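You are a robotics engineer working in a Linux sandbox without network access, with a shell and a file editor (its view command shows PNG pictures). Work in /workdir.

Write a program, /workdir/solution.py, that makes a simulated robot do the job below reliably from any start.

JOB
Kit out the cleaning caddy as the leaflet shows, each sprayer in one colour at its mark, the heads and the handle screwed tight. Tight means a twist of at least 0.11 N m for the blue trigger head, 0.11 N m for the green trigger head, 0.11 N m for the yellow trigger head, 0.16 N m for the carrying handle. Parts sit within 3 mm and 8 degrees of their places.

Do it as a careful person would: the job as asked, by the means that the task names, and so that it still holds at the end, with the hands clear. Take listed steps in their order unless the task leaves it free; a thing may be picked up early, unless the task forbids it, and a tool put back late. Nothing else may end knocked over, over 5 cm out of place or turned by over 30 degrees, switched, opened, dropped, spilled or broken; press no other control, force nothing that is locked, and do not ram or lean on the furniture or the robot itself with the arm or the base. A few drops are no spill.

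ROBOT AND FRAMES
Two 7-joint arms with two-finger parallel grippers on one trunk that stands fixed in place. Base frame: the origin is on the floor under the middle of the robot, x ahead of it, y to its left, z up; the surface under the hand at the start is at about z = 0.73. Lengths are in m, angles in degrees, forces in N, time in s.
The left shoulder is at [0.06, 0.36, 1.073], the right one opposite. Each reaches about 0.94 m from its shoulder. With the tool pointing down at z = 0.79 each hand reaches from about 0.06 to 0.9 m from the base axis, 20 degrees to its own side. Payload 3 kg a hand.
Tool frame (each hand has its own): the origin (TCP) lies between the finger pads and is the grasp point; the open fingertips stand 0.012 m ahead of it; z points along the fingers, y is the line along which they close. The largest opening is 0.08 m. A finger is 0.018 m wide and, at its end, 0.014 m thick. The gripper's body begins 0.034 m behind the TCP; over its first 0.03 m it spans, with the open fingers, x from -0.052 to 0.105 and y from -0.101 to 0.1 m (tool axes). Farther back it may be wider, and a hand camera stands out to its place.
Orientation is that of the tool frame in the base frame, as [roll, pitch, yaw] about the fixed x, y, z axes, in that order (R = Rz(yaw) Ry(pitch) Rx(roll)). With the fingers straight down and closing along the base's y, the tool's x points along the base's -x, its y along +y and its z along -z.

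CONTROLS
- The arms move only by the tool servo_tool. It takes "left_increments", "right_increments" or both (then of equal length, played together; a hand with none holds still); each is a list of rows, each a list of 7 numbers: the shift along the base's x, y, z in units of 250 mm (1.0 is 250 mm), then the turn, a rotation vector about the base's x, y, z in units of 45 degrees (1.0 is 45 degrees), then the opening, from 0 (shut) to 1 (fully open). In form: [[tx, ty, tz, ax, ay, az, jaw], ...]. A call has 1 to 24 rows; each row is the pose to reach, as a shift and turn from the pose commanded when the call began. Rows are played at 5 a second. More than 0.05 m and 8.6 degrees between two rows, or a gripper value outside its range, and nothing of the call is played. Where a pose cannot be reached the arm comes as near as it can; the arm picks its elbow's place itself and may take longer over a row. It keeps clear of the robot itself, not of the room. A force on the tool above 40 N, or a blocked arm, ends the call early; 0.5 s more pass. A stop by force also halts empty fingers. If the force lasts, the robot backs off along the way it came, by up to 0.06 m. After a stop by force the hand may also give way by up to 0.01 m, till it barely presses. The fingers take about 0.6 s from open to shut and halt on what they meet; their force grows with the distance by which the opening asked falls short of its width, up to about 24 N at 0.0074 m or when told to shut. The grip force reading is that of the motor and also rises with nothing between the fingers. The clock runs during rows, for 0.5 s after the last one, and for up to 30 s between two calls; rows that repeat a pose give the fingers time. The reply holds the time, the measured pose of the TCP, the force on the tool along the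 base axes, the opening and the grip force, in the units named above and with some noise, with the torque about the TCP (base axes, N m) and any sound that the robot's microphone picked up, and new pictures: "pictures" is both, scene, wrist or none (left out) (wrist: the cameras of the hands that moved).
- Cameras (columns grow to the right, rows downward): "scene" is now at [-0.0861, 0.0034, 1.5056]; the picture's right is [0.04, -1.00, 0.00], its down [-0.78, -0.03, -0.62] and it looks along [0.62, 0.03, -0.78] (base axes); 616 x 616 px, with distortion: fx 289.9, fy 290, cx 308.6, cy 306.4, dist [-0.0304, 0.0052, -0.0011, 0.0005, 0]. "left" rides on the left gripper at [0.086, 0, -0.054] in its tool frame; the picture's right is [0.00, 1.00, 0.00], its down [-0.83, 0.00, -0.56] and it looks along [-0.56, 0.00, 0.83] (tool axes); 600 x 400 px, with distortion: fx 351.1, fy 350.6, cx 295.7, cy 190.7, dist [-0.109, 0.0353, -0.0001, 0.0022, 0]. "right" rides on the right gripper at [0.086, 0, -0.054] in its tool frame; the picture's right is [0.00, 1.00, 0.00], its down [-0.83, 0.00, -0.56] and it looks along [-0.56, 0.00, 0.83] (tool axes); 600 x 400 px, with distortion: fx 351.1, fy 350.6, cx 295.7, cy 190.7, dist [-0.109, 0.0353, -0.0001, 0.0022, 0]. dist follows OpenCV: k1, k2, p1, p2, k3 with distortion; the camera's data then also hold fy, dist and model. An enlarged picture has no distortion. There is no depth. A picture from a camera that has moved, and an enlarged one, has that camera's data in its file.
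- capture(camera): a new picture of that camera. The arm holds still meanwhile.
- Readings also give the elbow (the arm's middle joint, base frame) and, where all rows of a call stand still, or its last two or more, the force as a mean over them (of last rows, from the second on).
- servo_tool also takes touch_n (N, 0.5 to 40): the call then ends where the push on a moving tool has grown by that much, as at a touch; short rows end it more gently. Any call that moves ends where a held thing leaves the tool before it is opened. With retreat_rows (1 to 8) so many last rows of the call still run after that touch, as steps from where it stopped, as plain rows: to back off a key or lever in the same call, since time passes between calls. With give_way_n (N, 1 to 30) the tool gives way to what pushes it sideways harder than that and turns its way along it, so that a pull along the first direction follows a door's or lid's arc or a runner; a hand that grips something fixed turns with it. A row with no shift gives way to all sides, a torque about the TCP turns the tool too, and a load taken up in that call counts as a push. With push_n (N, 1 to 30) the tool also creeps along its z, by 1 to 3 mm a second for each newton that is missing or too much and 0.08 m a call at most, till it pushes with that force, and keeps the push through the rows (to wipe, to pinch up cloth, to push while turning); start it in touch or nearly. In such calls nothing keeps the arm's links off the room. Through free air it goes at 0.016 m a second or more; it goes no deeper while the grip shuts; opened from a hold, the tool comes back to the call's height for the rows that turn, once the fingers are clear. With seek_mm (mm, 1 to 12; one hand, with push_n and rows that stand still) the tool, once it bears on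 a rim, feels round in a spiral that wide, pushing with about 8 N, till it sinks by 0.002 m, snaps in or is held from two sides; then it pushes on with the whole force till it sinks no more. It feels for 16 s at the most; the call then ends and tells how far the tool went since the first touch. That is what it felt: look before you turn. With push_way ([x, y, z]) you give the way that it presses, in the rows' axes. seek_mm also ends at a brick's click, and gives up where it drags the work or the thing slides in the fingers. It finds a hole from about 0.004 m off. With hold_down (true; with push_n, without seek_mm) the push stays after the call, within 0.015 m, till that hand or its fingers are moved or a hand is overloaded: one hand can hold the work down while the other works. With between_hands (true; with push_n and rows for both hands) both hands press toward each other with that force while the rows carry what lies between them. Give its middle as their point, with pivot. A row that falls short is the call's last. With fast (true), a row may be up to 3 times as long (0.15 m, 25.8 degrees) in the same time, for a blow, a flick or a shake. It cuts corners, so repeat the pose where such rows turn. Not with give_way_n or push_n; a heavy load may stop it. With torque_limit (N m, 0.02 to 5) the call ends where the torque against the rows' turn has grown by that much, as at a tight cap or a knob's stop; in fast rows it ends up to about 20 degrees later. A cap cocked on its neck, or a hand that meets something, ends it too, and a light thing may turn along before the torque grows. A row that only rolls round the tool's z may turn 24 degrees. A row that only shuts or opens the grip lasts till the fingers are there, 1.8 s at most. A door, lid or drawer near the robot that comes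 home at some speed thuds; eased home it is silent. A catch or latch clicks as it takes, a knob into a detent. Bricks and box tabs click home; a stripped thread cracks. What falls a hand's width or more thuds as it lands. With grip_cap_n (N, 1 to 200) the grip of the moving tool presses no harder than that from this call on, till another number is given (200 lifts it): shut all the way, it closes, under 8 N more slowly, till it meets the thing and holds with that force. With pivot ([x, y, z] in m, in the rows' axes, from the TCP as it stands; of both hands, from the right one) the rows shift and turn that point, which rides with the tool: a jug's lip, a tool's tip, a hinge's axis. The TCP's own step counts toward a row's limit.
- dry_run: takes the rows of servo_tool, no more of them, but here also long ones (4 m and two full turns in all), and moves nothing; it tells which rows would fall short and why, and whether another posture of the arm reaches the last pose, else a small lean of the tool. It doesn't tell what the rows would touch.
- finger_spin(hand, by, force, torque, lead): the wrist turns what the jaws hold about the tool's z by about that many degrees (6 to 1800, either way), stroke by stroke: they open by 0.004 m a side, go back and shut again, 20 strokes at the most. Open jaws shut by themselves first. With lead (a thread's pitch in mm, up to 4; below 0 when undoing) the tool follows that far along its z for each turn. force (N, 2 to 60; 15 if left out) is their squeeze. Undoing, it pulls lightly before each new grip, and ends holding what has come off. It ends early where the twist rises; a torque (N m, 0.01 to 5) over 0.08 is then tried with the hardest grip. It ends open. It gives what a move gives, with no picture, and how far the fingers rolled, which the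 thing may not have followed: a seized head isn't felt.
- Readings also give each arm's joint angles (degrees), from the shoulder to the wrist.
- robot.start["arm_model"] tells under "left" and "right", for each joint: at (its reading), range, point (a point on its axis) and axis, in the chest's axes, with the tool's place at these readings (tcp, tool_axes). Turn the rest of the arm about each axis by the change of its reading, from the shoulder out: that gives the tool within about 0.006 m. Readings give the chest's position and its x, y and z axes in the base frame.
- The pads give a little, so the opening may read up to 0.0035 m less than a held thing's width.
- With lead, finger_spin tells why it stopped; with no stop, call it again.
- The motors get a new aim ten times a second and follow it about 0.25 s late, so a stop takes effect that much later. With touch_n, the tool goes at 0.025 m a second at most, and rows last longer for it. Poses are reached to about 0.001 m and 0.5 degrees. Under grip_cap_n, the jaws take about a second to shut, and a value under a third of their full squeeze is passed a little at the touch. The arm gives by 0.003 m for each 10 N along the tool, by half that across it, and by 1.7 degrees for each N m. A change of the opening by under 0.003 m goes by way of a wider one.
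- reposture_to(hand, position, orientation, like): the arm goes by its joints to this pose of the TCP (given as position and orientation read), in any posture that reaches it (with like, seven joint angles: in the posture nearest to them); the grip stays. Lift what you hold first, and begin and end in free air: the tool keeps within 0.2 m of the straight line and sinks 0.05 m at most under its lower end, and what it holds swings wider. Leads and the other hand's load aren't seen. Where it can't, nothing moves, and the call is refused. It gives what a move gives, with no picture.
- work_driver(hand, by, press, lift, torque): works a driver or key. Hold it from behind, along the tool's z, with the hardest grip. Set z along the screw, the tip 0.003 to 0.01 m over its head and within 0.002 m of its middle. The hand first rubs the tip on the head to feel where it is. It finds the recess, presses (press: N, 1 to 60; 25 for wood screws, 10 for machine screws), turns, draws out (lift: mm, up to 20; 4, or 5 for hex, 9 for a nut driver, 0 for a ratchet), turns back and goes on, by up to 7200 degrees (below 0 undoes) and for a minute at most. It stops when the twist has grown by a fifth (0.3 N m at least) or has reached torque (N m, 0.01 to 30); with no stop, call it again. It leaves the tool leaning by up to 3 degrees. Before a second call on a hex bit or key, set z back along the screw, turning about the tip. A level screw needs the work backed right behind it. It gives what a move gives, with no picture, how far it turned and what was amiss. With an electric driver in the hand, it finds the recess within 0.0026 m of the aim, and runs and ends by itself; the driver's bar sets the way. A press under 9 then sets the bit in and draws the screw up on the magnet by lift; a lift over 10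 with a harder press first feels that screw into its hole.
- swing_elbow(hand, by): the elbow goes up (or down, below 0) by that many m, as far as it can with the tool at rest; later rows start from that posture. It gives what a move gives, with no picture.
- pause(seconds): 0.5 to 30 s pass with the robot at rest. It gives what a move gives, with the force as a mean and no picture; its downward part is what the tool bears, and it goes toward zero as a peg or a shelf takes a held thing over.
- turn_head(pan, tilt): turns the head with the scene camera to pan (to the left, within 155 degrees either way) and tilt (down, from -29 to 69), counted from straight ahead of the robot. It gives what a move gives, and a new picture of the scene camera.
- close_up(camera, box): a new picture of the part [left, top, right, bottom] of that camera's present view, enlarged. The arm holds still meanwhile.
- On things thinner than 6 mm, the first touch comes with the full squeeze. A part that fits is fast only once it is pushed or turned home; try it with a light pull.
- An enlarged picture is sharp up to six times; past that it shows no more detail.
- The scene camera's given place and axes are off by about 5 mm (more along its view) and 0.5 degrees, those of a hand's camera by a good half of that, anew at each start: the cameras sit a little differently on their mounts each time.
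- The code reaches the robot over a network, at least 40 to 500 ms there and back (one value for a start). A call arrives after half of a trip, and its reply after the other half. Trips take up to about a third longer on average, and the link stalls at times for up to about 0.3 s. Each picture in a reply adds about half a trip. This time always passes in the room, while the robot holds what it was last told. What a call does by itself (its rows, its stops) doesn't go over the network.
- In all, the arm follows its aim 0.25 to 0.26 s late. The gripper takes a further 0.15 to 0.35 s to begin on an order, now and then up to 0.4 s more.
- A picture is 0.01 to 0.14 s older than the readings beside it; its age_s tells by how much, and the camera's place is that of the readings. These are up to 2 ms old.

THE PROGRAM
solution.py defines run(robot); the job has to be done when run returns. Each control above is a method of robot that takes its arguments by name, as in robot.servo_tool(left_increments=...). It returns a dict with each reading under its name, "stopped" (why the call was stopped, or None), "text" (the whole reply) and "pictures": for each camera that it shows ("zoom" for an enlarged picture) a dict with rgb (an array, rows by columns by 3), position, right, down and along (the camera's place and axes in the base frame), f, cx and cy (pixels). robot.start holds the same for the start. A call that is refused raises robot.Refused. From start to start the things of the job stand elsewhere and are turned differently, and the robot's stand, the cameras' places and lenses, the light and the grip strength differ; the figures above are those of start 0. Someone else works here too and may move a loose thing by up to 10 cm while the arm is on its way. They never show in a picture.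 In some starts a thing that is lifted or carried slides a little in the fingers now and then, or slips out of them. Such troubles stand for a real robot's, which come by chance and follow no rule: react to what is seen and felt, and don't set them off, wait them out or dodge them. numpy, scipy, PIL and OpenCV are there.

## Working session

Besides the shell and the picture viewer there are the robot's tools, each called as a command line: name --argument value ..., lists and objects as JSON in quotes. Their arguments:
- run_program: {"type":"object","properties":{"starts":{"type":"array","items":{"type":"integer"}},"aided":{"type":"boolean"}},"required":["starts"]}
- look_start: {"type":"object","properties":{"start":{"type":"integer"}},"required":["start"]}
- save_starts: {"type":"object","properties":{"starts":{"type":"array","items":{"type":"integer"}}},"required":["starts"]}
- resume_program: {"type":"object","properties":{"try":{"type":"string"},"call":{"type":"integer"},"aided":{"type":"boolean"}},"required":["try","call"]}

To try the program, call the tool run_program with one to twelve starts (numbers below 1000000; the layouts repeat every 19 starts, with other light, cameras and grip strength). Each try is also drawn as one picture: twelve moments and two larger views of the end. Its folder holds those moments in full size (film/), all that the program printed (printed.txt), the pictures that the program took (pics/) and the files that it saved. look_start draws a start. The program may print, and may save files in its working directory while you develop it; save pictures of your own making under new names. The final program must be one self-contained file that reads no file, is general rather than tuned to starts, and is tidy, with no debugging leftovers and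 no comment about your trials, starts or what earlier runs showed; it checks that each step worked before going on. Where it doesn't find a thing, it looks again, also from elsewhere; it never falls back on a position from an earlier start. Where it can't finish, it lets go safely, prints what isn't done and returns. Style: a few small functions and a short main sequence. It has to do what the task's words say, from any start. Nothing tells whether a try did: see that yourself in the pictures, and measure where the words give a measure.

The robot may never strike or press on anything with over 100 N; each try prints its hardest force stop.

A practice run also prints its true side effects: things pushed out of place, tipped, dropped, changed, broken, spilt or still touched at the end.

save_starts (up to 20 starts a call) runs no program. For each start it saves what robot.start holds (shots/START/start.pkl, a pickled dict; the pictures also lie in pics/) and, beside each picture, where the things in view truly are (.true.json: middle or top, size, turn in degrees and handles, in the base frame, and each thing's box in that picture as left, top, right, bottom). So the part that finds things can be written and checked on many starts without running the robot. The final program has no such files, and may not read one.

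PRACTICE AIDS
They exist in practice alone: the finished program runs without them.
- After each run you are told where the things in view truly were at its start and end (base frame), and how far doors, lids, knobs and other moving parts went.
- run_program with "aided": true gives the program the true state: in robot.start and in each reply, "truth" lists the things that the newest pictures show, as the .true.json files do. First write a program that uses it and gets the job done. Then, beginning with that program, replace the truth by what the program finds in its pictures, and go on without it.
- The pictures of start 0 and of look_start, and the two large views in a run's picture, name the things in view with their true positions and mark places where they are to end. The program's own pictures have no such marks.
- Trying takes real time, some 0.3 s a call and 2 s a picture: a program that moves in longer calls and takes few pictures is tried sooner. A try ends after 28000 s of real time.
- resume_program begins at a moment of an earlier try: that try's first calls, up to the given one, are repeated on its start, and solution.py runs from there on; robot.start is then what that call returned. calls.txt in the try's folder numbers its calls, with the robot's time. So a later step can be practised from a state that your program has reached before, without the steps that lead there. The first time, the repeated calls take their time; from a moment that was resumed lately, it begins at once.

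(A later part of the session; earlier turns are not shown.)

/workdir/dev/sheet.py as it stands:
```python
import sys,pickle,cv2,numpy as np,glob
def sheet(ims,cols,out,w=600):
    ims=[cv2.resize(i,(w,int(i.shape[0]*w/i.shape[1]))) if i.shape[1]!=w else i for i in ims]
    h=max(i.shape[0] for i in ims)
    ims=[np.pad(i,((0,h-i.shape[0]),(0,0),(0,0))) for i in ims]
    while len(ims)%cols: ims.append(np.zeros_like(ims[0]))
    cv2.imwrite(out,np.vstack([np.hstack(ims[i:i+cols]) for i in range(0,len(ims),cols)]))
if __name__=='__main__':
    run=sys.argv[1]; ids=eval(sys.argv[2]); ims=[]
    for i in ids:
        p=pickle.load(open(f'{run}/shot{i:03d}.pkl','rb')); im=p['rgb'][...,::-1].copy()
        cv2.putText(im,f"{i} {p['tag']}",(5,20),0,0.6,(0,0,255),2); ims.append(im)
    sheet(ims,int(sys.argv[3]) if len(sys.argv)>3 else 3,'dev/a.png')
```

```bash
cd /workdir && cat src/c_arm.py src/d_cell.py
```

```text
# ---------------------------------------------------------------- the arms
# An aim is (x, y, z, yaw, lean): the fingers point down, turned by yaw about the vertical and
# leaning about the line along which they close, the camera's side rising with the lean.

FINGER = Shape((None, box((-9.5, 9.5), (0, 14.5), (12, -9))),
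               (None, np.vstack([box((-9.5, 9.5), (4, 14.5), [-9]), box((-11, 11), (14, 27), (-24, -45))])))
HAND = Shape((None, np.vstack([box((-21, 21), (-102, 102), [-34]), box((-32, 32), (-104, 104), (-100, -250))])),
             (None, box((-53, 0), (-18, 18), (-44, -250))),
             (None, [[x, y, z] for x, z in ((72, -62), (95, -48), (109, -68), (30, -88), (30, -250), (109, -250))
                     for y in (-14, 14)]),
             (None, lathe((46, -105), (46, -300), sides=12)))
CAMERA, SIGHT = np.array([0.086, 0, -0.054]), np.array([-0.56, 0, 0.83])
UPPER_ARM, FOREARM, WRIST_BACK, WRIST_ASIDE, WRIST_SIZE = 0.327, 0.393, 0.207, 0.088, 0.075


def tool_frame(aim):
    lean = cv2.Rodrigues(np.radians([0.0, aim[4], 0.0]))[0]
    return frame(aim[:3], aim[3]) @ frame(axes=lean * [-1, 1, -1])


def aim_of(pose, near_yaw):
    yaw = np.degrees(np.arctan2(-pose[0, 1], pose[1, 1]))
    return np.r_[pose[:3, 3], near_yaw + wrap(yaw - near_yaw), np.degrees(np.arctan2(pose[2, 0], -pose[2, 2]))]


def raised(aim, by):
    return aim + [0, 0, by, 0, 0]


def backed(aim, height):
    """The aim drawn back along the fingers up to this height."""
    along = tool_frame(aim)[:3, 2]
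    return aim + np.r_[along / along[2] * max(height - aim[2], 0), 0, 0]


def sighting(target, distance, yaw, lean):
    """The aim from which the hand's camera has the target in the middle of its picture."""
    axes = tool_frame([0, 0, 0, yaw, lean])[:3, :3]
    return np.r_[target - axes @ (CAMERA + distance * SIGHT), yaw, lean]


def across(v, axis):
    return unit(v - (v @ axis) * axis)


class Arm:
    """One arm: its readings, its moves and its camera."""

    def __init__(self, robot, side):
        self.robot, self.side, self.reply = robot, side, robot.start
        model = robot.start["arm_model"][side]
        self.shoulder = np.array(robot.start["chest position"]) + model["point"][1]
        self.outwards = np.sign(self.shoulder[1])
        way = -np.sign(np.dot(model["axis"][6], model["tool_axes"][2]))
        self.roll_range = np.sort(way * np.array(model["range"][6]))
        self.sent, self.aim = self.pose, aim_of(self.pose, 0)
        self.opening, self.held, self.mount = 0.08, None, np.zeros(7)

    def read(self, name):
        return np.array(self.reply[f"{self.side}_{name}"])

    @property
    def pose(self):
        axes = Rotation.from_euler("xyz", self.read("orientation"), degrees=True).as_matrix()
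        return frame(self.read("position"), axes=axes)

    def bearing(self, point):
        return np.degrees(np.arctan2(*(point[:2] - self.shoulder[:2])[::-1]))

    def posture(self, aim):
        """The wrist's place with the elbow up, and how hard the aim is to reach (inf: out of reach)."""
        axes = tool_frame(aim)[:3, :3]
        flange = aim[:3] - WRIST_BACK * axes[:, 2]
        aside = home = across(self.shoulder - flange, axes[:, 2])
        for _ in range(2):
            wrist = flange + WRIST_ASIDE * aside
            span, out = np.linalg.norm(wrist - self.shoulder), unit(wrist - self.shoulder)
            dip = np.arccos(np.clip((FOREARM ** 2 + span ** 2 - UPPER_ARM ** 2) / (2 * FOREARM * span), -1, 1)) + 0.21
            forearm = np.cos(dip) * out - np.sin(dip) * across(UP, out)
            aside = across(0.3 * home + forearm * np.sign(forearm @ home), axes[:, 2])
        plain = aim[3] - self.bearing(wrist)
        roll = plain + wrap(np.degrees(np.arctan2(aside @ axes[:, 1], aside @ axes[:, 0])) - plain)
        bend = np.degrees(np.arctan2(-forearm @ aside, forearm @ axes[:, 2]))
        room = np.array([(0.71 - span) / 0.05, (span - 0.225) / 0.05, (bend + 22) / 25, (165 - bend) / 20,
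                         (roll - self.roll_range[0] - 10) / 20, (self.roll_range[1] - 10 - roll) / 20,
                         (aim[1] * self.outwards + 0.35) / 0.2])
        self.debug = span, bend, roll
        return wrist, np.inf if room.min() < 0 else 3 * np.sum(np.maximum(1 - room, 0) ** 2)

    def gaps(self, aim, opening, cloud):
        """How far each piece of the hand, the wrist and the fingers stay from the table and the cloud."""
        tool, (wrist, _) = tool_frame(aim), self.posture(aim)
        local = carry(np.linalg.inv(tool), cloud)
        gaps = [min(s.gap(local), carry(tool, s.corners)[:, 2].min() - TABLE) for s in HAND.solids]
        high = cloud[cloud[:, 2] > wrist[2] - 0.11]
        gaps.append(min(np.linalg.norm(high - wrist, axis=1).min(initial=1), wrist[2] - TABLE) - WRIST_SIZE)
        local = local[cloud[:, 2] > aim[2] - tip_depth(aim[4])]
        local[:, 1] = abs(local[:, 1]) - opening / 2
        return np.array(gaps + [min(s.gap(local) for s in FINGER.solids)])

    def fingers(self):
        pair = [Thing("finger", FINGER), Thing("finger", FINGER)]
        for finger, yaw in zip(pair, (0, 180)):
            finger.pose = self.pose @ frame(yaw=yaw) @ frame((0, self.read("opening") / 2, 0))
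        return pair

    def view(self):
        """The picture of the hand's camera that came with the last move, else a new one."""
        if self.side not in self.reply.get("pictures", {}):
            self.reply = self.robot.capture(camera=self.side)
        return View(self.reply["pictures"][self.side], self.mount, self.fingers())

    def stretch(self, aim, step=0.04, turn=7.5):
        """Rows (aims with the opening) from the present aim to this one, which becomes the present."""
        change = aim - self.aim
        count = int(np.ceil(max(np.linalg.norm(change[:3]) / step, np.hypot(*change[3:]) / turn, 1) - 1e-6))
        rows = [np.r_[self.aim + change * (i + 1) / count, self.opening] for i in range(count)]
        self.aim = np.array(aim, float)
        return rows

    def rest(self, opening=None):
        """A row that stands still, and one that then sets the opening."""
        rows = self.stretch(self.aim)
        if opening is not None:
            self.opening = opening
            rows += self.stretch(self.aim)
        return rows

    def play(self, rows, look=False, **options):
        """Run the rows, in as many calls as it takes; return why they were stopped, if they were."""
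        rows = rows + rows[-1:] if look else rows
        while rows:
            table, previous = [], np.zeros(3)
            for row in rows[:24]:
                turn = Rotation.from_matrix(tool_frame(row)[:3, :3] @ self.sent[:3, :3].T).as_rotvec(degrees=True)
                turn = min(turn, turn - 360 * unit(turn), key=lambda v: np.linalg.norm(v - previous))
                if table and np.linalg.norm(turn - previous) > 8.5 and abs(row[4] - rows[0][4]) > 0:
                    break
                table.append([*((row[:3] - self.sent[:3, 3]) / 0.25), *(turn / 45), row[5] / 0.08])
                previous = turn
            last, rows = rows[len(table) - 1], rows[len(table):]
            self.reply = self.robot.servo_tool(**{f"{self.side}_increments": np.array(table).tolist()},
                                               pictures="wrist" if look and not rows else "none", **options)
            stopped = self.follow(last, options, at_rest=not rows)
            if stopped:
                return stopped
        return None

    def follow(self, last, options, at_rest):
        """Keep track of the pose that the arm is commanded to after a call that was to end at last."""
        stopped, pose, sent = self.reply["stopped"], self.pose, tool_frame(last)
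        miss = pose[:3, 3] - sent[:3, 3]
        twist = Rotation.from_matrix(pose[:3, :3] @ sent[:3, :3].T).as_rotvec(degrees=True)
        if stopped and "row's line" in stopped:
            way = unit(sent[:3, 3] - self.sent[:3, 3])
            sent[:3, 3] += way * (miss @ way)
        elif not stopped and "push_n" in options and "seek_mm" not in options:
            sent[2, 3] = pose[2, 3] - 0.0003 * self.read("force")[2]
        elif stopped or "seek_mm" in options or np.linalg.norm(miss) > 0.008 or np.linalg.norm(twist) > 4:
            roll = self.read("joint angles")[6] * self.outwards
            self.sent, self.aim = pose, aim_of(pose, roll + self.bearing(pose[:3, 3]))
            return stopped or "the arm fell short"
        elif at_rest and self.aim[2] > TABLE + 0.2:
            self.sent = frame(sent[:3, 3] + miss / 4, axes=nudge(np.r_[0, 0, 0, twist / 4])[:3, :3] @ sent[:3, :3])
            return None
        self.sent = sent
        if at_rest or stopped:
            self.aim = np.r_[sent[:3, 3], last[3:5]]
        return stopped

    def move(self, *aims, look=False, step=0.04, **options):
        rows = []
        for aim in aims:
            if np.abs(aim - self.aim).max() > 1e-5:
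                rows += rows[-1:] + self.stretch(aim, step)
        return self.play(rows or self.rest(), look, **options)


def tip_depth(lean):
    """How far the fingertips reach below the grasp point."""
    return 0.012 * np.cos(np.radians(lean)) + 0.009 * abs(np.sin(np.radians(lean)))


# ---------------------------------------------------------------- the work place

class Part(Thing):
    """A thing to be mounted on base, with its foot at seat (mm, in the base's frame).

    grip is the height (mm) at which it is grasped, widths its width (mm) there for each yaw of the
    hand that suits it (None: any), and depth how far (mm) it slides in or on.
    """

    def __init__(self, name, shape, grip, widths, base, seat, depth, thread=None):
        super().__init__(name, shape)
        self.grip, self.widths, self.depth = grip / 1000, widths, depth / 1000
        self.base, self.seat, self.thread = base, np.array(seat) / 1000, thread

    def width(self, yaw):
        """The width between fingers that are turned by yaw against the part."""
        return self.widths[None if None in self.widths else round(yaw / 90) % 2 * 90] / 1000

    def grasp(self, pose, yaw, lean):
        return np.r_[carry(pose, self.grip * UP) + (tip_depth(lean) - tip_depth(0)) * UP, yaw, lean]


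Thread = namedtuple("Thread", "turn travel twist")  # degrees and m until it is tight; N m to apply
Plan = namedtuple("Plan", "cost arm pick_yaw place_yaw lean")
WHOLE_TABLE = ((0.16, 1.1), (-0.72, 0.72))
LEANS = (0, 12, -12, 24, -24, 34, -34, 44, -44, -50, 55)


class Cell:
    """The two arms and what is known of the things on the table."""

    def __init__(self, robot):
        self.robot, self.arms = robot, [Arm(robot, "left"), Arm(robot, "right")]
        self.leaflet, self.rack = Thing("leaflet", leaflet_shape()), Thing("rack", rack_shape())
        self.caddy = caddy = Thing("caddy", caddy_shape())
        bottles = [Part(f"{c} bottle", bottle_shape(c), 95, {None: 26}, caddy, (*SOCKETS[c], 8), 22) for c in COLOURS]
        pairs = list(zip(COLOURS, bottles))
        rings = [Part(f"{c} neck ring", ring_shape(c), 14, {None: 36}, b, (0, 0, 78), 26) for c, b in pairs]
        self.tubes = [Part(f"dip tube of the {c} bottle", tube_shape(), 105.5, {None: 11}, b, (0, 0, 14), 90)
                      for c, b in pairs]
        heads = [Part(f"{c} trigger head", head_shape(c), 44, {0: 20}, b, (0, 0, 90), 14, Thread(735, 0.005, 0.22))
                 for c, b in pairs]
        handle = Part("handle", handle_shape(), 148, {0: 17}, caddy, (*STUD, 30), 12, Thread(1435, 0.005, 0.28))
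        brush = Part("brush", brush_shape(), 52, {None: 30}, caddy, (*BRUSH_POCKET, 8), 22)
        pumice = Part("pumice", pumice_shape(), 35.5, {0: 34, 90: 59}, caddy, (*PUMICE_POCKET, 8), 22)
        funnel = Part("funnel", funnel_shape(), 52, {None: 11}, caddy, (*BOSS, 30), 8)
        self.steps = [bottles, rings, self.tubes, heads, [handle], [brush, pumice, funnel]]
        self.loose = [self.leaflet, caddy, self.rack, handle, *heads, *bottles, funnel, brush, *rings, pumice]
        self.trunk = np.vstack([lathe(*[(0.11, z) for z in np.arange(0.74, 1.2, 0.02)], at=arm.shoulder)
                                for arm in self.arms])

    def others(self, *leave_out):
        return [t for t in self.loose + self.tubes if t.place is not None and t not in leave_out]

    def cloud(self, *leave_out):
        return np.vstack([self.trunk] + [carry(t.pose, t.shape.cloud) for t in self.others(*leave_out)])

    def goal(self, part):
        """Where the part is to be let down; a screwed one then still has its thread to go."""
        turn, travel = part.thread[:2] if part.thread else (0, 0)
        return frame(carry(part.base.pose, part.seat) + travel * UP, yaw_of(self.caddy.pose) + turn)

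    # ------------------------------------------------------------ getting about

    def route(self, arm, goal):
        """Waypoints to the goal: back along the fingers, across at a clear height, and in again."""
        cloud, held = self.cloud(arm.held), arm.held
        hang = 0.015 if held is None else max(held.grip, 0.015)

        def clear(aim):
            gap = arm.gaps(aim, 0.08 if held is None else 0.04, cloud).min()
            return min(gap, 1 if held is None else part_gap(held, tool_frame(aim) @ held.place, cloud)) > 0.02

        for height in np.arange(TABLE + 0.125 + hang, 1.2, 0.02):
            start, end = backed(arm.aim, height), backed(goal, height)
            count = int(max(np.linalg.norm((end - start)[:3]) / 0.025, abs(end[3] - start[3]) / 12)) + 2
            if all(clear(aim) for aim in np.linspace(start, end, count)):
                break
        return [start, end, goal]

    def travel(self, arm, goal, *first, look=False):
        """Take the arm to the goal by way of first, with the other arm out of the way."""
        for other in self.arms:
            if other is not arm:
                self.park(other)
        here = arm.aim
        arm.aim = first[-1] if first else here
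        waypoints, arm.aim = self.route(arm, goal), here
        stopped = arm.move(*first, *waypoints, look=look)
        if stopped:
            raise Trouble(stopped)

    def park(self, arm):
        """Put the arm out to its side, clear of the other one and of the scene camera's view."""
        aim = np.array([0.48, 0.52 * arm.outwards, 1.1, -60 * arm.outwards, 0])
        if np.linalg.norm((arm.aim - aim)[:3]) > 0.02:
            arm.move(*self.route(arm, aim))

    # ------------------------------------------------------------ finding things

    def glance(self, arm, aim):
        arm.opening = arm.opening if arm.held else 0.08
        self.travel(arm, aim, look=True)
        return arm.view()

    def recognise(self, thing, views, area=WHOLE_TABLE, reach=(6, 5, 3, 2)):
        """Seek a thing on the table in these views; where it isn't seen, nothing changes."""
        others = self.others(thing)
        found, best = search(thing, views, others, area), 0.3
        for score, pose in found:
            if score > max(0.3, 0.6 * found[0][0]) and best < 0.75:
                guess = thing.copy(pose)
                wide = min(max(8, 300 * thing.shape.radius), 35)
                snap(guess, views, others, (wide, wide, 0, 0, 0, 14))
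                quality = fit(guess, views, others, reach=reach)
                if quality > best:
                    thing.carrier, thing.place, best = None, guess.pose, quality + 0.03
        return best > 0.3

    def calibrate(self, arm, views):
        """Find how the hand's camera sits on its mount, from pictures of the caddy taken all round it."""
        middle = carry(self.caddy.pose, 0.03 * UP)
        for yaw, distance, lean in ((85, 0.31, 0), (0, 0.29, 20), (-85, 0.31, 0)):
            aim = sighting(middle, distance, arm.bearing(middle) - yaw * arm.outwards, lean)
            while arm.gaps(aim, 0.08, self.cloud()).min() < 0.03:
                aim = raised(aim, 0.02)
            views.append(self.glance(arm, aim))
        slack = (10, 10, 0, 0, 0, 2, 3, 3, 3, 0.4, 0.4, 0.4, 0.3)
        if fit(self.caddy, views, self.others(self.caddy), slack, reach=(8, 6, 4, 3, 2, 1.5, 1, 1)) < 0.3:
            raise Trouble("the caddy is not seen clearly")
        arm.mount = views[0].mount

    def overview(self):
        """Two enlarged pictures of the table from the scene camera."""
        whole, views = View(self.robot.start["pictures"]["scene"]), []
        for arm in self.arms:
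            self.park(arm)
        hands = [finger for arm in self.arms for finger in arm.fingers()]
        for y in ((-0.12, 0.62), (-0.62, 0.12)):
            pixels = whole.pixels(np.vstack([box([0.22], y, [TABLE]), box([1.05], y, [TABLE + 0.28])]))
            limits = np.clip([pixels.min(0), pixels.max(0)], 0, whole.size - 1).astype(int)
            reply = self.robot.close_up(camera="scene", box=limits.ravel().tolist())
            views.append(View(reply["pictures"]["zoom"], fingers=hands))
        return views

    def align(self, scene):
        """Find how the scene camera sits on its mount, from where it shows the caddy."""
        seen = self.caddy.copy()
        snap(seen, scene, [], (30, 30, 0, 0, 0, 2))
        shift = 1000 * (self.caddy.pose - seen.pose)[:3, 3] @ scene[0].given[:3, :3]
        for view in scene:
            view.mount = view.mount + np.r_[shift / 2, np.degrees([-shift[1], shift[0]]) / 2000, 0, 0]
        fit(self.caddy, scene, [], (0, 0, 0, 0, 0, 0, 4, 4, 6, 0.4, 0.4, 0.5, 0), reach=(10, 8, 6, 4, 3))

    def survey(self):
        """Look over the table with all three cameras, calibrate them, and find every thing."""
        seen = {arm: [self.glance(arm, aim) for aim in lookouts(arm)[:3]] for arm in self.arms}
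        scene = self.overview()
        views = scene + [view for arm in self.arms for view in seen[arm]]
        if not self.recognise(self.caddy, views, reach=(10, 7, 5)):
            self.find(self.caddy)
        self.align(scene)
        if not self.recognise(self.leaflet, scene, reach=(10, 7, 5)):
            self.find(self.leaflet)
        for arm in self.arms[::-1]:
            self.calibrate(arm, seen[arm])
            views += seen[arm][3:]
        self.align(scene)
        fit(self.leaflet, views, [self.caddy], reach=(8, 6, 4, 3))
        for thing in self.loose[2:]:
            self.recognise(thing, views)
        for thing in self.loose[2:]:
            if thing.place is None:
                self.find(thing)
        for tube, x in zip(self.tubes, (-0.05, 0, 0.05)):
            tube.carrier, tube.place = self.rack, frame((x, 0, 0.016))

    def find(self, thing):
        """Look for a thing from one place after another, the nearest to where it was last seen first."""
        spots = [(arm, aim) for arm in self.arms for aim in lookouts(arm)]
        if thing.place is not None:
            spots.sort(key=lambda spot: np.linalg.norm(carry(tool_frame(spot[1]), CAMERA + 0.48 * SIGHT) - thing.pose[:3, 3]))
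        views = []
        for arm, aim in spots:
            views.append(self.glance(arm, aim))
            if self.recognise(thing, views):
                return
        raise Trouble(f"the {thing.name} is nowhere to be seen")

    def spot(self, thing, view):
        """Measure a thing in a close view, and seek it anew where it is no longer in its place."""
        before, others = thing.place, self.others(thing)
        slack = STANDING if thing.carrier is None else (3, 3, 2, 2, 2, 3)
        if fit(thing, [view], others, slack) > 0.45 and self.shows(thing, view) > 0:
            return True
        thing.place = before
        near = thing.pose[:2, 3:] + [-0.15, 0.15]
        return thing.carrier is None and self.recognise(thing, [view], near) and fit(thing, [view], others) > 0.45

    def shows(self, thing, view):
        """From -1 to 1: how well the colours in the view bear out that the thing is in its place."""
        maps = evidence(view, thing, [t for t in self.others(thing) if t is not thing.carrier])
        maps.pop("white", None)
        return likeness(thing, view, maps, thing.pose[None], halo=False)[0] if maps else 1


def lookouts(arm):
    """Aims from which the hand's camera sees a good part of the table."""
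    spots = [(0.42, 0.26, 0, 24), (0.74, 0.26, 0, 6), (0.5, 0.33, -60, 0), (0.4, 0.05, -50, 10), (0.4, 0.42, 50, 10),
             (0.68, 0.1, -80, 10), (0.68, 0.4, 70, 10), (0.3, 0.2, 0, 40)]
    return [sighting(np.array([x, y * arm.outwards, TABLE]), 0.48, yaw * arm.outwards, lean) for x, y, yaw, lean in spots]


def part_gap(part, pose, cloud):
    local = carry(np.linalg.inv(pose), cloud)
    return min(s.gap(local) for s in part.shape.solids)


def nearby(cloud, point, within=0.3):
    return cloud[np.linalg.norm((cloud - point)[:, :2], axis=1) < within]
```

```bash
cd /workdir && cat src/e_work.py src/z_debug.py; ls dev runs
```

```text
# ---------------------------------------------------------------- choosing a grasp

def strain(arm, part, pose, yaw, lean, cloud, rise):
    """How awkward it is to hold the part at pose in this way and to lift it away (inf: impossible)."""
    grasp = part.grasp(pose, yaw, lean)
    free = raised(grasp, rise)
    path = [grasp, free, backed(free, free[2] + 0.04), backed(free, TABLE + 0.16 + part.grip)]
    cost = max(arm.posture(aim)[1] for aim in path)
    if cost == np.inf:
        return cost
    opening = part.width(yaw - yaw_of(pose)) + 0.016
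    gaps = np.min([arm.gaps(aim, opening, cloud) for aim in path[:2]], axis=0)
    if lean:
        grip = np.linalg.inv(tool_frame(grasp)) @ pose
        gaps = np.r_[gaps, min(part_gap(part, tool_frame(aim) @ grip, cloud)
                               for aim in np.linspace(free, path[3], 7)[1:])]
    return np.inf if gaps.min() < 0.004 else cost + np.sum(np.maximum(2.2 - gaps / 0.01, 0) ** 2)


def plan_move(cell, part, goal, leans=LEANS):
    """The easiest way to take the part from where it is to the goal, or None."""
    best, cloud = Plan(np.inf, *[None] * 4), cell.cloud(part)
    here, there = nearby(cloud, part.pose[:3, 3]), nearby(cloud, goal[:3, 3])
    turn, period = yaw_of(goal) - yaw_of(part.pose), part.shape.period or 15
    holds = range(0, 360, 15) if None in part.widths else [y + half for y in part.widths for half in (0, 180)]
    for lean, arm in itertools.product(leans, cell.arms):
        base = (abs(lean) / 14) ** 1.5 + (0 if arm.aim[1] * arm.outwards < 0.42 else 0.7)
        if base >= best.cost:
            continue
        taking = lru_cache(None)(lambda yaw: strain(arm, part, part.pose, yaw, lean, here, lift_of(part)))
        putting = lru_cache(None)(lambda yaw: strain(arm, part, goal, yaw, lean, there, part.depth + 0.006))
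        for pick_yaw in [wrap(yaw_of(part.pose) + hold) + lap for hold in holds for lap in (-360, 0, 360)]:
            if abs(pick_yaw) > 270 or base + taking(pick_yaw) >= best.cost:
                continue
            for place_yaw in np.arange(wrap(pick_yaw + turn, period) - 360, 360, period).round(6):
                cost = base + taking(pick_yaw) + (abs(place_yaw - pick_yaw) + abs(pick_yaw - arm.aim[3])) / 200
                if cost < best.cost and cost + putting(place_yaw) < best.cost:
                    best = Plan(cost + putting(place_yaw), arm, pick_yaw, place_yaw, lean)
    return best if best.arm else None


def lift_of(part):
    """How far the part has to rise straight up to come free."""
    return 0.012 if part.carrier is None else part.depth + 0.008


# ---------------------------------------------------------------- picking and placing

def take(cell, part, plan):
    """Grasp the part. Return False where it has moved, so that the grasp must be planned anew."""
    arm, planned = plan.arm, part.pose
    hold = plan.pick_yaw - yaw_of(planned)
    width = part.width(hold)

    def grasp():
        turn = wrap(yaw_of(part.pose) - yaw_of(planned)) if part.shape.period else 0
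        return part.grasp(part.pose, plan.pick_yaw + turn, plan.lean)

    def hover():
        return backed(grasp(), grasp()[2] + 0.04)

    def stays(within):
        was, view = grasp(), arm.view()
        if part.carrier is cell.rack and not cell.spot(cell.rack, view) or not cell.spot(part, view):
            return None
        return np.linalg.norm((grasp() - was)[:3]) < within and abs(grasp()[3] - was[3]) < 12

    arm.opening = min(width + 0.016, 0.08)
    cell.travel(arm, hover(), look=True)
    there = stays(0.008)
    if there:
        touched = arm.move(hover(), grasp(), step=0.005, touch_n=6, look=True)
        there = not (touched and arm.aim[2] > grasp()[2] + 0.003) and stays(0.003)
        if not there:
            arm.move(backed(arm.aim, arm.aim[2] + 0.04))
    if there is None:
        cell.find(part.carrier if part.carrier is cell.rack else part)
    if not there:
        return False
    arm.play(arm.rest(0.0))
    if abs(arm.read("opening") - width) > 0.004:
        let_go(arm, width)
        return False
    part.rest_on(arm)
    part.place[1, 3] -= carry(part.place, part.grip * UP)[1]
    arm.held = part
    return True


def let_go(arm, width, look=False):
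    """Open the fingers and draw them back."""
    clear = raised(arm.aim, 0.005)
    rows = arm.rest(min(width + 0.014, 0.08)) + arm.stretch(clear) + arm.stretch(backed(clear, clear[2] + 0.04), 0.02)
    arm.held = None
    arm.play(rows, look)


def holding(arm, part, goal, yaw):
    """The aim, near this yaw, at which the held part is at the goal."""
    near = tool_frame(np.r_[arm.aim[:3], yaw, arm.aim[4]]) @ part.place
    period = part.shape.period
    spin = yaw_of(near) + (wrap(yaw_of(goal) - yaw_of(near), period) if period else 0)
    aim = aim_of(frame(goal[:3, 3], spin) @ np.linalg.inv(part.place), yaw)
    aim[:3] += goal[:3, 3] - (tool_frame(aim) @ part.place)[:3, 3]
    return aim


def check_grip(cell, arm, part, view):
    """Measure how the part sits in the fingers, where it may have slid."""
    before = part.place
    for reach in (REACH, (12, 8) + REACH):
        part.place = before
        if fit(part, [view], cell.others(part), (3, 0.3, 4, 0.3, 4, 0.5), arm.pose, reach) > 0.45:
            return
    part.place = before


def line_up(cell, arm, part, yaw):
    """Bring the part's foot just over its place, by what the camera shows of both."""
    for _ in range(3):
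        view = arm.view()
        if not cell.spot(cell.caddy, view):
            raise Trouble("the caddy has moved")
        if part.base is not cell.caddy:
            fit(part.base, [view], cell.others(part.base), (1, 1, 0, 0, 0, 0), reach=REACH[1:])
        check_grip(cell, arm, part, view)
        goal = cell.goal(part)
        aim = raised(holding(arm, part, goal, yaw), part.depth + 0.006)
        rough = np.linalg.norm((aim - arm.aim)[:3]) > 0.003 or np.abs(aim - arm.aim)[3:].max() > 2
        arm.move(aim, step=0.01, look=rough)
        if not rough:
            break
    miss = (goal - part.pose)[:2, 3]
    return np.r_[np.clip(miss, -0.0015, 0.0015) * 0.7, 0, 0, 0]


def insert(cell, arm, part, yaw):
    """Let the part down until it bears; feel for the way in where it bears too early."""
    def height():
        return (part.pose - cell.goal(part))[2, 3]

    for _ in range(3):
        trim = line_up(cell, arm, part, yaw)
        above = arm.aim
        if part.depth > 0.05:
            arm.move(raised(arm.aim + trim, -0.016), step=0.005, touch_n=3) or arm.move(raised(arm.aim, 0.01 - height()), step=0.02)
            trim = 0
        if arm.reply["stopped"] is None or "row's line" not in arm.reply["stopped"]:
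            arm.move(arm.aim + trim, raised(arm.aim + trim, -height() - 0.002), step=0.005, touch_n=4)
        if height() > 0.003:
            arm.play(arm.rest() * 2, push_n=6, seek_mm=3, push_way=[0, 0, -1])
        if abs(arm.read("opening")) < 0.003:
            raise Trouble("the held thing left the tool")
        if height() < 0.003:
            return
        arm.move(raised(arm.aim, above[2] - arm.aim[2]), look=True)
    raise Trouble(f"the {part.name} does not go in")


def screw(cell, arm, part):
    """Turn the part down its thread, half a turn to a stroke, until it is tight."""
    thread, axis, width = part.thread, cell.goal(part)[:3, 3], float(arm.read("opening"))
    lowest = arm.bearing(axis) + arm.roll_range[0] + 30
    turned, stopped = 0, None
    while turned < thread.turn + 400:
        start = arm.aim.copy()
        quick = max(lowest, min(start[3], start[3] + turned - thread.turn + 40))
        for yaw, pace in ((quick, 15), (lowest, 4 if turned < thread.turn + 60 else 8)):
            if yaw < arm.aim[3] - 0.5 and not stopped:
                rows = arm.rest() + arm.stretch(np.r_[arm.aim[:3], yaw, 0], turn=pace)
                stopped = arm.play(rows, push_n=4, torque_limit=0.12)
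        turned += start[3] - arm.aim[3]
        if stopped:
            break
        sunk = thread.travel * min(turned / thread.turn, 1)
        again = np.r_[axis + (part.grip - sunk) * UP, arm.aim[3] + 180, 0]
        rows = arm.rest(width + 0.028) + arm.stretch(np.r_[again[:3] + 0.03 * UP, arm.aim[3], 0]) + arm.rest()
        rows += arm.stretch(raised(again, 0.03), turn=22.5) + arm.rest() + arm.stretch(again, 0.015) + arm.rest(0.0)
        if arm.play(rows) or abs(arm.read("opening") - width) > 0.003:
            raise Trouble(f"the {part.name} could not be grasped again")
    twists = [0]
    while stopped and len(twists) < 12 and min(twists[-2:]) < thread.twist and twists[-1] < thread.twist + 0.1:
        arm.play(arm.stretch(np.r_[arm.aim[:3], arm.aim[3] - 2.5, 0]) + arm.rest())
        twists.append(arm.read("ft_torque")[2])
    note("screwed", part.name, turned, twists)
    return max(twists) >= thread.twist and turned > 0.6 * thread.turn


def settle(cell, arm, part):
    """Let go of the part and measure whether it sits in its place."""
    part.rest_on(part.base)
    yaw = yaw_of(part.pose)
    seat = frame(carry(part.base.pose, part.seat), yaw)
    part.pose = seat
    let_go(arm, float(arm.read("opening")), look=True)
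    view = arm.view()
    cell.spot(cell.caddy, view)
    seat = part.pose
    quality = fit(part, [view], cell.others(part), (3, 3, 3, 3, 3, 10))
    off = (part.pose - seat)[:3, 3]
    note("settled", part.name, quality, off * 1000, tilt_of(part.pose), wrap(yaw_of(part.pose) - yaw_of(cell.caddy.pose)))
    if quality < 0.35 or np.linalg.norm(off) > 0.0045 or tilt_of(part.pose) > 6:
        return False
    part.pose = frame(seat[:3, 3], yaw_of(part.pose))
    fit(part, [view], cell.others(part), (1, 1, 0, 0, 0, 3), reach=REACH[2:])
    return True


def mount(cell, part):
    """Fetch a part and fit it, trying again when something goes amiss."""
    for _ in range(5):
        plan = plan_move(cell, part, cell.goal(part))
        note("plan", part.name, plan and (plan.arm.side, plan.cost, plan[2:]))
        if plan is None:
            raise Trouble(f"no grasp suits the {part.name}")
        arm, lift = plan.arm, lift_of(part)
        if not take(cell, part, plan):
            continue
        over = raised(holding(arm, part, cell.goal(part), plan.place_yaw), part.depth + 0.006)
        cell.travel(arm, over, raised(arm.aim, lift), look=True)
        insert(cell, arm, part, plan.place_yaw)
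        if part.thread and plan.lean:
            part.rest_on(part.base)
            let_go(arm, float(arm.read("opening")))
            plan = plan_move(cell, part, part.pose, (0,))
            arm = plan.arm
            take(cell, part, plan)
        tight = screw(cell, arm, part) if part.thread else True
        if settle(cell, arm, part) and tight:
            return
        raise Trouble(f"the {part.name} is not seated")
    raise Trouble(f"the {part.name} could not be fitted")


def run(robot):
    cell = Cell(robot)
    todo = [part for step in cell.steps for part in step]
    try:
        cell.survey()
        while todo:
            mount(cell, todo[0])
            todo.pop(0)
    except Trouble as trouble:
        print(f"Stopped: {trouble}. Not done: {', '.join(part.name for part in todo)}.")
        return
    for arm in cell.arms:
        cell.park(arm)


# ======== development only
import pickle, time, traceback
np.set_printoptions(precision=2, suppress=True, linewidth=200)
_S = dict(n=0, clock=0, truth={})
def _fmt(a):
    if isinstance(a, (float, np.floating)): return f"{a:.2f}"
    if isinstance(a, (tuple, list)): return "(" + " ".join(_fmt(x) for x in a) + ")"
    return str(a)
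def note(*a):
    with open("log.txt", "a") as f: f.write(f"[{_S['n']} {_S['clock']:.0f}] " + " ".join(_fmt(x) for x in a) + "\n")
def _err(thing):
    key = thing.name.replace(" bottle", "-banded bottle") if "tube" not in thing.name else "dip tube"
    T = [t for t in _S["truth"].get("now", []) if key in t["name"]]
    if not T: return ""
    mid = (thing.shape.corners.max(0) + thing.shape.corners.min(0)) / 2
    if "caddy" in key: mid[2] = 0.021
    c = carry(thing.pose, mid); t = min(T, key=lambda t: np.linalg.norm(c - t["centre"]))
    y = wrap(yaw_of(thing.pose) - t["yaw"], thing.shape.period) if thing.shape.period else 0
    return f"ERR {((c - t['centre']) * 1000).round(1)} yaw {y:.1f} tilt {tilt_of(thing.pose):.1f}/{t['tilt']}"
_fit, _search, _run, _shows = fit, search, run, Cell.shows
def fit(thing, views, others, slack=STANDING, about=None, reach=REACH):
    a = thing.pose; q = _fit(thing, views, others, slack, about, reach)
    note("  fit", thing.name, len(views), "q", q, "d", ((thing.pose - a)[:3, 3] * 1000).round(1), _err(thing), views[0].mount if len(slack) > 6 else "")
    with open("fits.pkl", "ab") as f:
        pickle.dump(dict(n=_S["n"], name=thing.name, start=a, end=thing.pose, slack=slack, about=about, reach=reach, q=q, views=[(v.call, v.mount, [x.pose for x in v.fingers]) for v in views], others=[(o.name, o.pose) for o in others]), f)
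    return q
def search(thing, views, others, area, *a):
    s = _search(thing, views, others, area, *a); note("  search", thing.name, len(views), [a for a, b in s]); return s
def _shows2(self, thing, view):
    s = _shows(self, thing, view); note("  shows", thing.name, s); return s
Cell.shows = _shows2
_vinit = View.__init__
def _vinit2(self, picture, *a, **k):
    _vinit(self, picture, *a, **k); self.call = picture.get("call", 0)
View.__init__ = _vinit2
class _Spy:
    def __init__(s, robot):
        s.robot, s.start, s.Refused = robot, robot.start, robot.Refused
        pickle.dump(dict(robot.start), open("call0000.pkl", "wb"))
    def __getattr__(s, name):
        def call(**k):
            r = getattr(s.robot, name)(**k); _S["n"] += 1; _S["clock"] = r.get("clock", _S["clock"])
            if r.get("truth"): _S["truth"]["now"] = r["truth"]
            side = "left" if "left_increments" in k else "right" if "right_increments" in k else None
            for p in r.get("pictures", {}).values(): p["call"] = _S["n"]
            keep = dict(r); keep["args"] = (name, k)
            keep["pictures"] = {c: {**p, "rgb": cv2.imencode(".png", p["rgb"])[1]} for c, p in r.get("pictures", {}).items()}
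            pickle.dump(keep, open(f"call{_S['n']:04d}.pkl", "wb"))
            if side:
                extra = [l for l in r["text"].split("\n") if not l.startswith(("left", "right", "chest", "head", "clock", "stopped in", "stops so"))]
                note(side[0].upper(), len(k[side + "_increments"]), {a: b for a, b in k.items() if a in ("touch_n", "push_n", "seek_mm")} or "", "p", r[side + "_position"], "o", r[side + "_orientation"], "F", r[side + "_force"], "Tz", r[side + "_ft_torque"][2], "w", f'{r[side + "_opening"]*1000:.1f}', "q", [int(x) for x in r[side + "_joint angles"]], (r["stopped"] or "")[15:80], extra or "")
            return r
        return call
_fmt0 = _fmt
def _fmt(a):
    if isinstance(a, list) and len(a) == 3 and all(isinstance(x, float) for x in a): return str(a).replace(" ", "")
    return _fmt0(a)
RESUME = None
_mount, _survey = mount, Cell.survey
def _save(cell):
    nm = lambda c: None if c is None else c.side if isinstance(c, Arm) else c.name
    pickle.dump(dict(things={t.name: {**{k: v for k, v in vars(t).items() if k in ("place", "done")}, "carrier": nm(t.carrier)} for t in cell.loose + cell.tubes},
                     arms={a.side: {k: getattr(a, k) for k in ("sent", "aim", "opening", "mount")} for a in cell.arms}), open(f"state{_S['n']:04d}.pkl", "wb"))
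def mount(cell, part, *a, **k):
    if RESUME and getattr(part, "skip", False): return True
    _save(cell); note("MOUNT", part.name); r = _mount(cell, part, *a, **k); part.done = True; return r
def _survey2(cell):
    if not RESUME: return _survey(cell)
    st = pickle.load(open(f"/workdir/runs/{RESUME[0]}/state{RESUME[1]:04d}.pkl", "rb")); _S["n"] = RESUME[1]
    by = {t.name: t for t in cell.loose + cell.tubes}; by[None] = None
    for name, d in st["things"].items():
        by[name].place, by[name].carrier, by[name].done = d["place"], by[d["carrier"]], d.get("done", False); by[name].skip = by[name].done
    for a in cell.arms: vars(a).update(st["arms"][a.side])
Cell.survey = _survey2
def run(robot):
    if RESUME:
        robot.start.update({k: v for k, v in pickle.load(open(f"/workdir/runs/{RESUME[0]}/call0000.pkl", "rb")).items() if k not in robot.start})
    t = time.process_time()
    try: _run(_Spy(robot))
    except Exception: note(traceback.format_exc()); print(traceback.format_exc()[-600:])
    note("cpu", time.process_time() - t)
dev:
a.png
a1.png
a2.png
b.png
ba.py
both.sh
calL0.npy
cls.py
e1.py
e2.py
e3.py
e4.py
e5.py
e6.py
e7.py
extra.pkl
extra1.pkl
extra2.pkl
lg.sh
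lib0.py
lib1.py
m0.png
m1.png
m1.py
m2.png
m2.py
mode_collect.py
mode_orbit.py
mont.py
o1.txt
o2.txt
plan.sh
sf.py
sheet.py
t1.py
t_plan.py
t_search.py
t_survey.py
tv.py
tv2.py
vis0.py

runs:
002_start0
004_start0
005_start0
006_start0
006_start19
006_start38
006_start57
006_start76
006_start95
007_start0
008_start0
009_start0
010_start0
011_start0
011_start1
011_start10
011_start11
011_start2
011_start3
011_start4
011_start5
011_start6
011_start7
011_start8
011_start9
012_start0
012_start6
013_start1
013_start10
013_start11
013_start12
013_start13
013_start2
013_start3
013_start4
013_start5
013_start7
013_start8
013_start9
014_start10
014_start12
015_start12
016_start0
016_start10
016_start12
017_start1
017_start12
```

```bash
cd /workdir && cat dev/sf.py dev/tv2.py dev/lg.sh dev/mode_orbit.py; grep ORBIT runs/017_start12/log.txt; ls runs/017_start12 | grep -v call
```

```text
# show fits: sf.py run "[(n,name),...]" cols width  [refit]
import sys; sys.path.insert(0,'/workdir/dev')
from tv2 import *
exec(src('a_shapes','b_vision','c_arm')); g=globals()
def fits(run):
    out=[]
    with open(f'/workdir/runs/{run}/fits.pkl','rb') as f:
        while True:
            try: out.append(pickle.load(f))
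            except EOFError: return out
def thing(name,pose):
    t=Thing(name,FINGER if name=='finger' else shape_for('tube' if 'tube' in name else name,g)); t.pose=pose; return t
def rebuild(run,F):
    V=[];P=[]
    for n,m,fg in F['views']:
        p=list(call(run,n)['pictures'].values())[0]; P.append(p); V.append(View(p,m,[thing('finger',x) for x in fg]))
    return thing(F['name'],F['end']),V,[thing(*o) for o in F['others']],P
def crop(p,v,ts,others,w,pad=12):
    px=v.pixels(carry(ts[0].pose,ts[0].shape.corners)); lo=np.clip(px.min(0)-pad,0,v.size); hi=np.clip(px.max(0)+pad,0,v.size); c=(lo+hi)/2; h=max((hi-lo).max(),20); s=w/h; o=c-h/2
    im=cv2.warpAffine(p['rgb'][...,::-1],np.array([[s,0,-o[0]*s],[0,s,-o[1]*s]]),(w,w),flags=cv2.INTER_CUBIC)
    for t in ts:
        pts,_=outline(v,t,[x for x in others+ts if x is not t])
        for u in v.pixels(pts): cv2.circle(im,tuple(((u-o)*s).round().astype(int)),1,(255,0,255),-1)
    return im
if __name__=='__main__':
    run=sys.argv[1]; FF=fits(run); ims=[]; w=int(sys.argv[4]) if len(sys.argv)>4 else 400
    for n,name in eval(sys.argv[2]):
        F=min([f for f in FF[::-1] if name in f['name']],key=lambda f:abs(f['n']-n)); n=F['n']
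        t,V,O,P=rebuild(run,F); im=crop(P[-1],V[-1],[t],O,w); cv2.putText(im,f"{n} {F['name'][:14]} {F['q']:.2f}",(3,16),0,0.5,(0,0,255),1); ims.append(im)
    sheet.sheet(ims,int(sys.argv[3]),'/workdir/dev/a.png',w)
import sys; sys.path.insert(0,'/workdir/dev')
from tv import *
import sheet,os
def call(run,n):
    r=pickle.load(open(f'/workdir/runs/{run}/call{n:04d}.pkl','rb'))
    for p in r.get('pictures',{}).values():
        if p['rgb'].ndim<3: p['rgb']=cv2.imdecode(p['rgb'],1)
        p['call']=n
    return r
def calls(run): return sorted(int(f[-8:-4]) for f in glob.glob(f'/workdir/runs/{run}/call0*.pkl')+glob.glob(f'/workdir/runs/{run}/call1*.pkl'))
def pics(run,ns=None):
    out=[]
    for n in (ns or calls(run)[1:]):
        r=call(run,n)
        for c,p in r['pictures'].items(): out.append((n,c,p,r))
    return out
if __name__=='__main__':
    P=pics(sys.argv[1],eval(sys.argv[2]) if len(sys.argv)>2 else None); ims=[]
    for n,c,p,r in P:
        im=p['rgb'][...,::-1].copy(); cv2.putText(im,f'{n} {c}',(5,25),0,0.8,(0,0,255),2); ims.append(im)
    sheet.sheet(ims,int(sys.argv[3]) if len(sys.argv)>3 else 4,'/workdir/dev/a.png',int(sys.argv[4]) if len(sys.argv)>4 else 400)
#!/bin/bash
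# lg.sh run from to [grep]
awk -v a=$2 -v b=$3 '{n=substr($1,2)+0; if (substr($1,1,1)!="[" || (n>=a && n<=b)) print}' runs/$1/log.txt | sed -E 's/ +/ /g; s/\[ /[/g; s/ \]/]/g; s/ o \[[^]]*,([^],]*)\]/ y\1/; s/ q \([^)]*\)//; s/trigger //; s/neck //; s/dip tube of the ([a-z]*) bottle/\1 tube/; s/ tilt 0.0\/0 *$//; s/ 1 q / q/; s/ Tz -?0.0[0-4]//; s/\{.touch_n.: ([0-9.]+)\}/t\1/' | grep -E "${4:-.}" | cut -c1-${W:-170}
def _run(robot):
    cell = Cell(robot); cell.survey(); _save(cell)
    by = {t.name: t for t in cell.loose + cell.tubes}
    L, R = cell.arms
    jobs = [(L, n) for n in ("blue bottle", "yellow bottle", "green neck ring", "dip tube of the green bottle")] + [(R, n) for n in ("yellow trigger head", "green trigger head", "funnel", "pumice", "brush", "handle", "caddy")]
    for arm, n in jobs:
        t = by[n]; mid = carry(t.pose, t.shape.top * (0.8 if "tube" in n else 0.55) * UP)
        if n == "caddy": mid = carry(t.pose, np.array([0.04, -0.035, 0.03]))
        for roll, lean in ((95, 0), (45, -15), (0, 15), (-50, -15), (-105, 0), (-170, -8)):
            aim = sighting(mid, 0.125 if n != "handle" else 0.19, arm.bearing(mid) + roll * arm.outwards, lean)
            while arm.gaps(aim, 0.08, cell.cloud()).min() < 0.012 or aim[2] < TABLE + 0.03:
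                aim = sighting(mid, np.linalg.norm(carry(tool_frame(aim), CAMERA) - mid) + 0.01, aim[3], lean)
            if arm.posture(aim)[1] > 3: continue
            cell.glance(arm, aim); note("ORBIT", n)
[19 70] ORBIT blue bottle
[20 73] ORBIT blue bottle
[21 77] ORBIT blue bottle
[22 81] ORBIT blue bottle
[23 84] ORBIT blue bottle
[24 88] ORBIT blue bottle
[26 98] ORBIT yellow bottle
[27 102] ORBIT yellow bottle
[28 106] ORBIT yellow bottle
[29 109] ORBIT yellow bottle
[30 113] ORBIT yellow bottle
[31 117] ORBIT yellow bottle
[33 128] ORBIT green neck ring
[34 132] ORBIT green neck ring
[35 136] ORBIT green neck ring
[36 140] ORBIT green neck ring
[37 145] ORBIT green neck ring
[38 149] ORBIT green neck ring
[40 159] ORBIT dip tube of the green bottle
[41 161] ORBIT dip tube of the green bottle
[42 164] ORBIT dip tube of the green bottle
[43 166] ORBIT dip tube of the green bottle
[44 169] ORBIT dip tube of the green bottle
[45 172] ORBIT dip tube of the green bottle
[47 182] ORBIT yellow trigger head
[48 186] ORBIT yellow trigger head
[49 189] ORBIT yellow trigger head
[50 193] ORBIT yellow trigger head
[51 197] ORBIT yellow trigger head
[52 201] ORBIT yellow trigger head
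[54 212] ORBIT green trigger head
[55 216] ORBIT green trigger head
[56 220] ORBIT green trigger head
[57 224] ORBIT green trigger head
[58 228] ORBIT green trigger head
[59 232] ORBIT green trigger head
[61 242] ORBIT funnel
[62 246] ORBIT funnel
[63 250] ORBIT funnel
[64 254] ORBIT funnel
[65 257] ORBIT funnel
[66 262] ORBIT funnel
[68 272] ORBIT pumice
[69 276] ORBIT pumice
[70 280] ORBIT pumice
[71 284] ORBIT pumice
[72 288] ORBIT pumice
[73 292] ORBIT pumice
[75 302] ORBIT brush
[76 306] ORBIT brush
[77 310] ORBIT brush
[78 314] ORBIT brush
[79 318] ORBIT brush
[80 322] ORBIT brush
[82 331] ORBIT handle
[83 334] ORBIT handle
[84 336] ORBIT handle
[85 339] ORBIT handle
[86 342] ORBIT handle
[87 345] ORBIT handle
[89 354] ORBIT caddy
[90 358] ORBIT caddy
[91 363] ORBIT caddy
[92 367] ORBIT caddy
[93 371] ORBIT caddy
film
film.png
fits.pkl
log.txt
pics
printed.txt
solution.py
state0018.pkl
```

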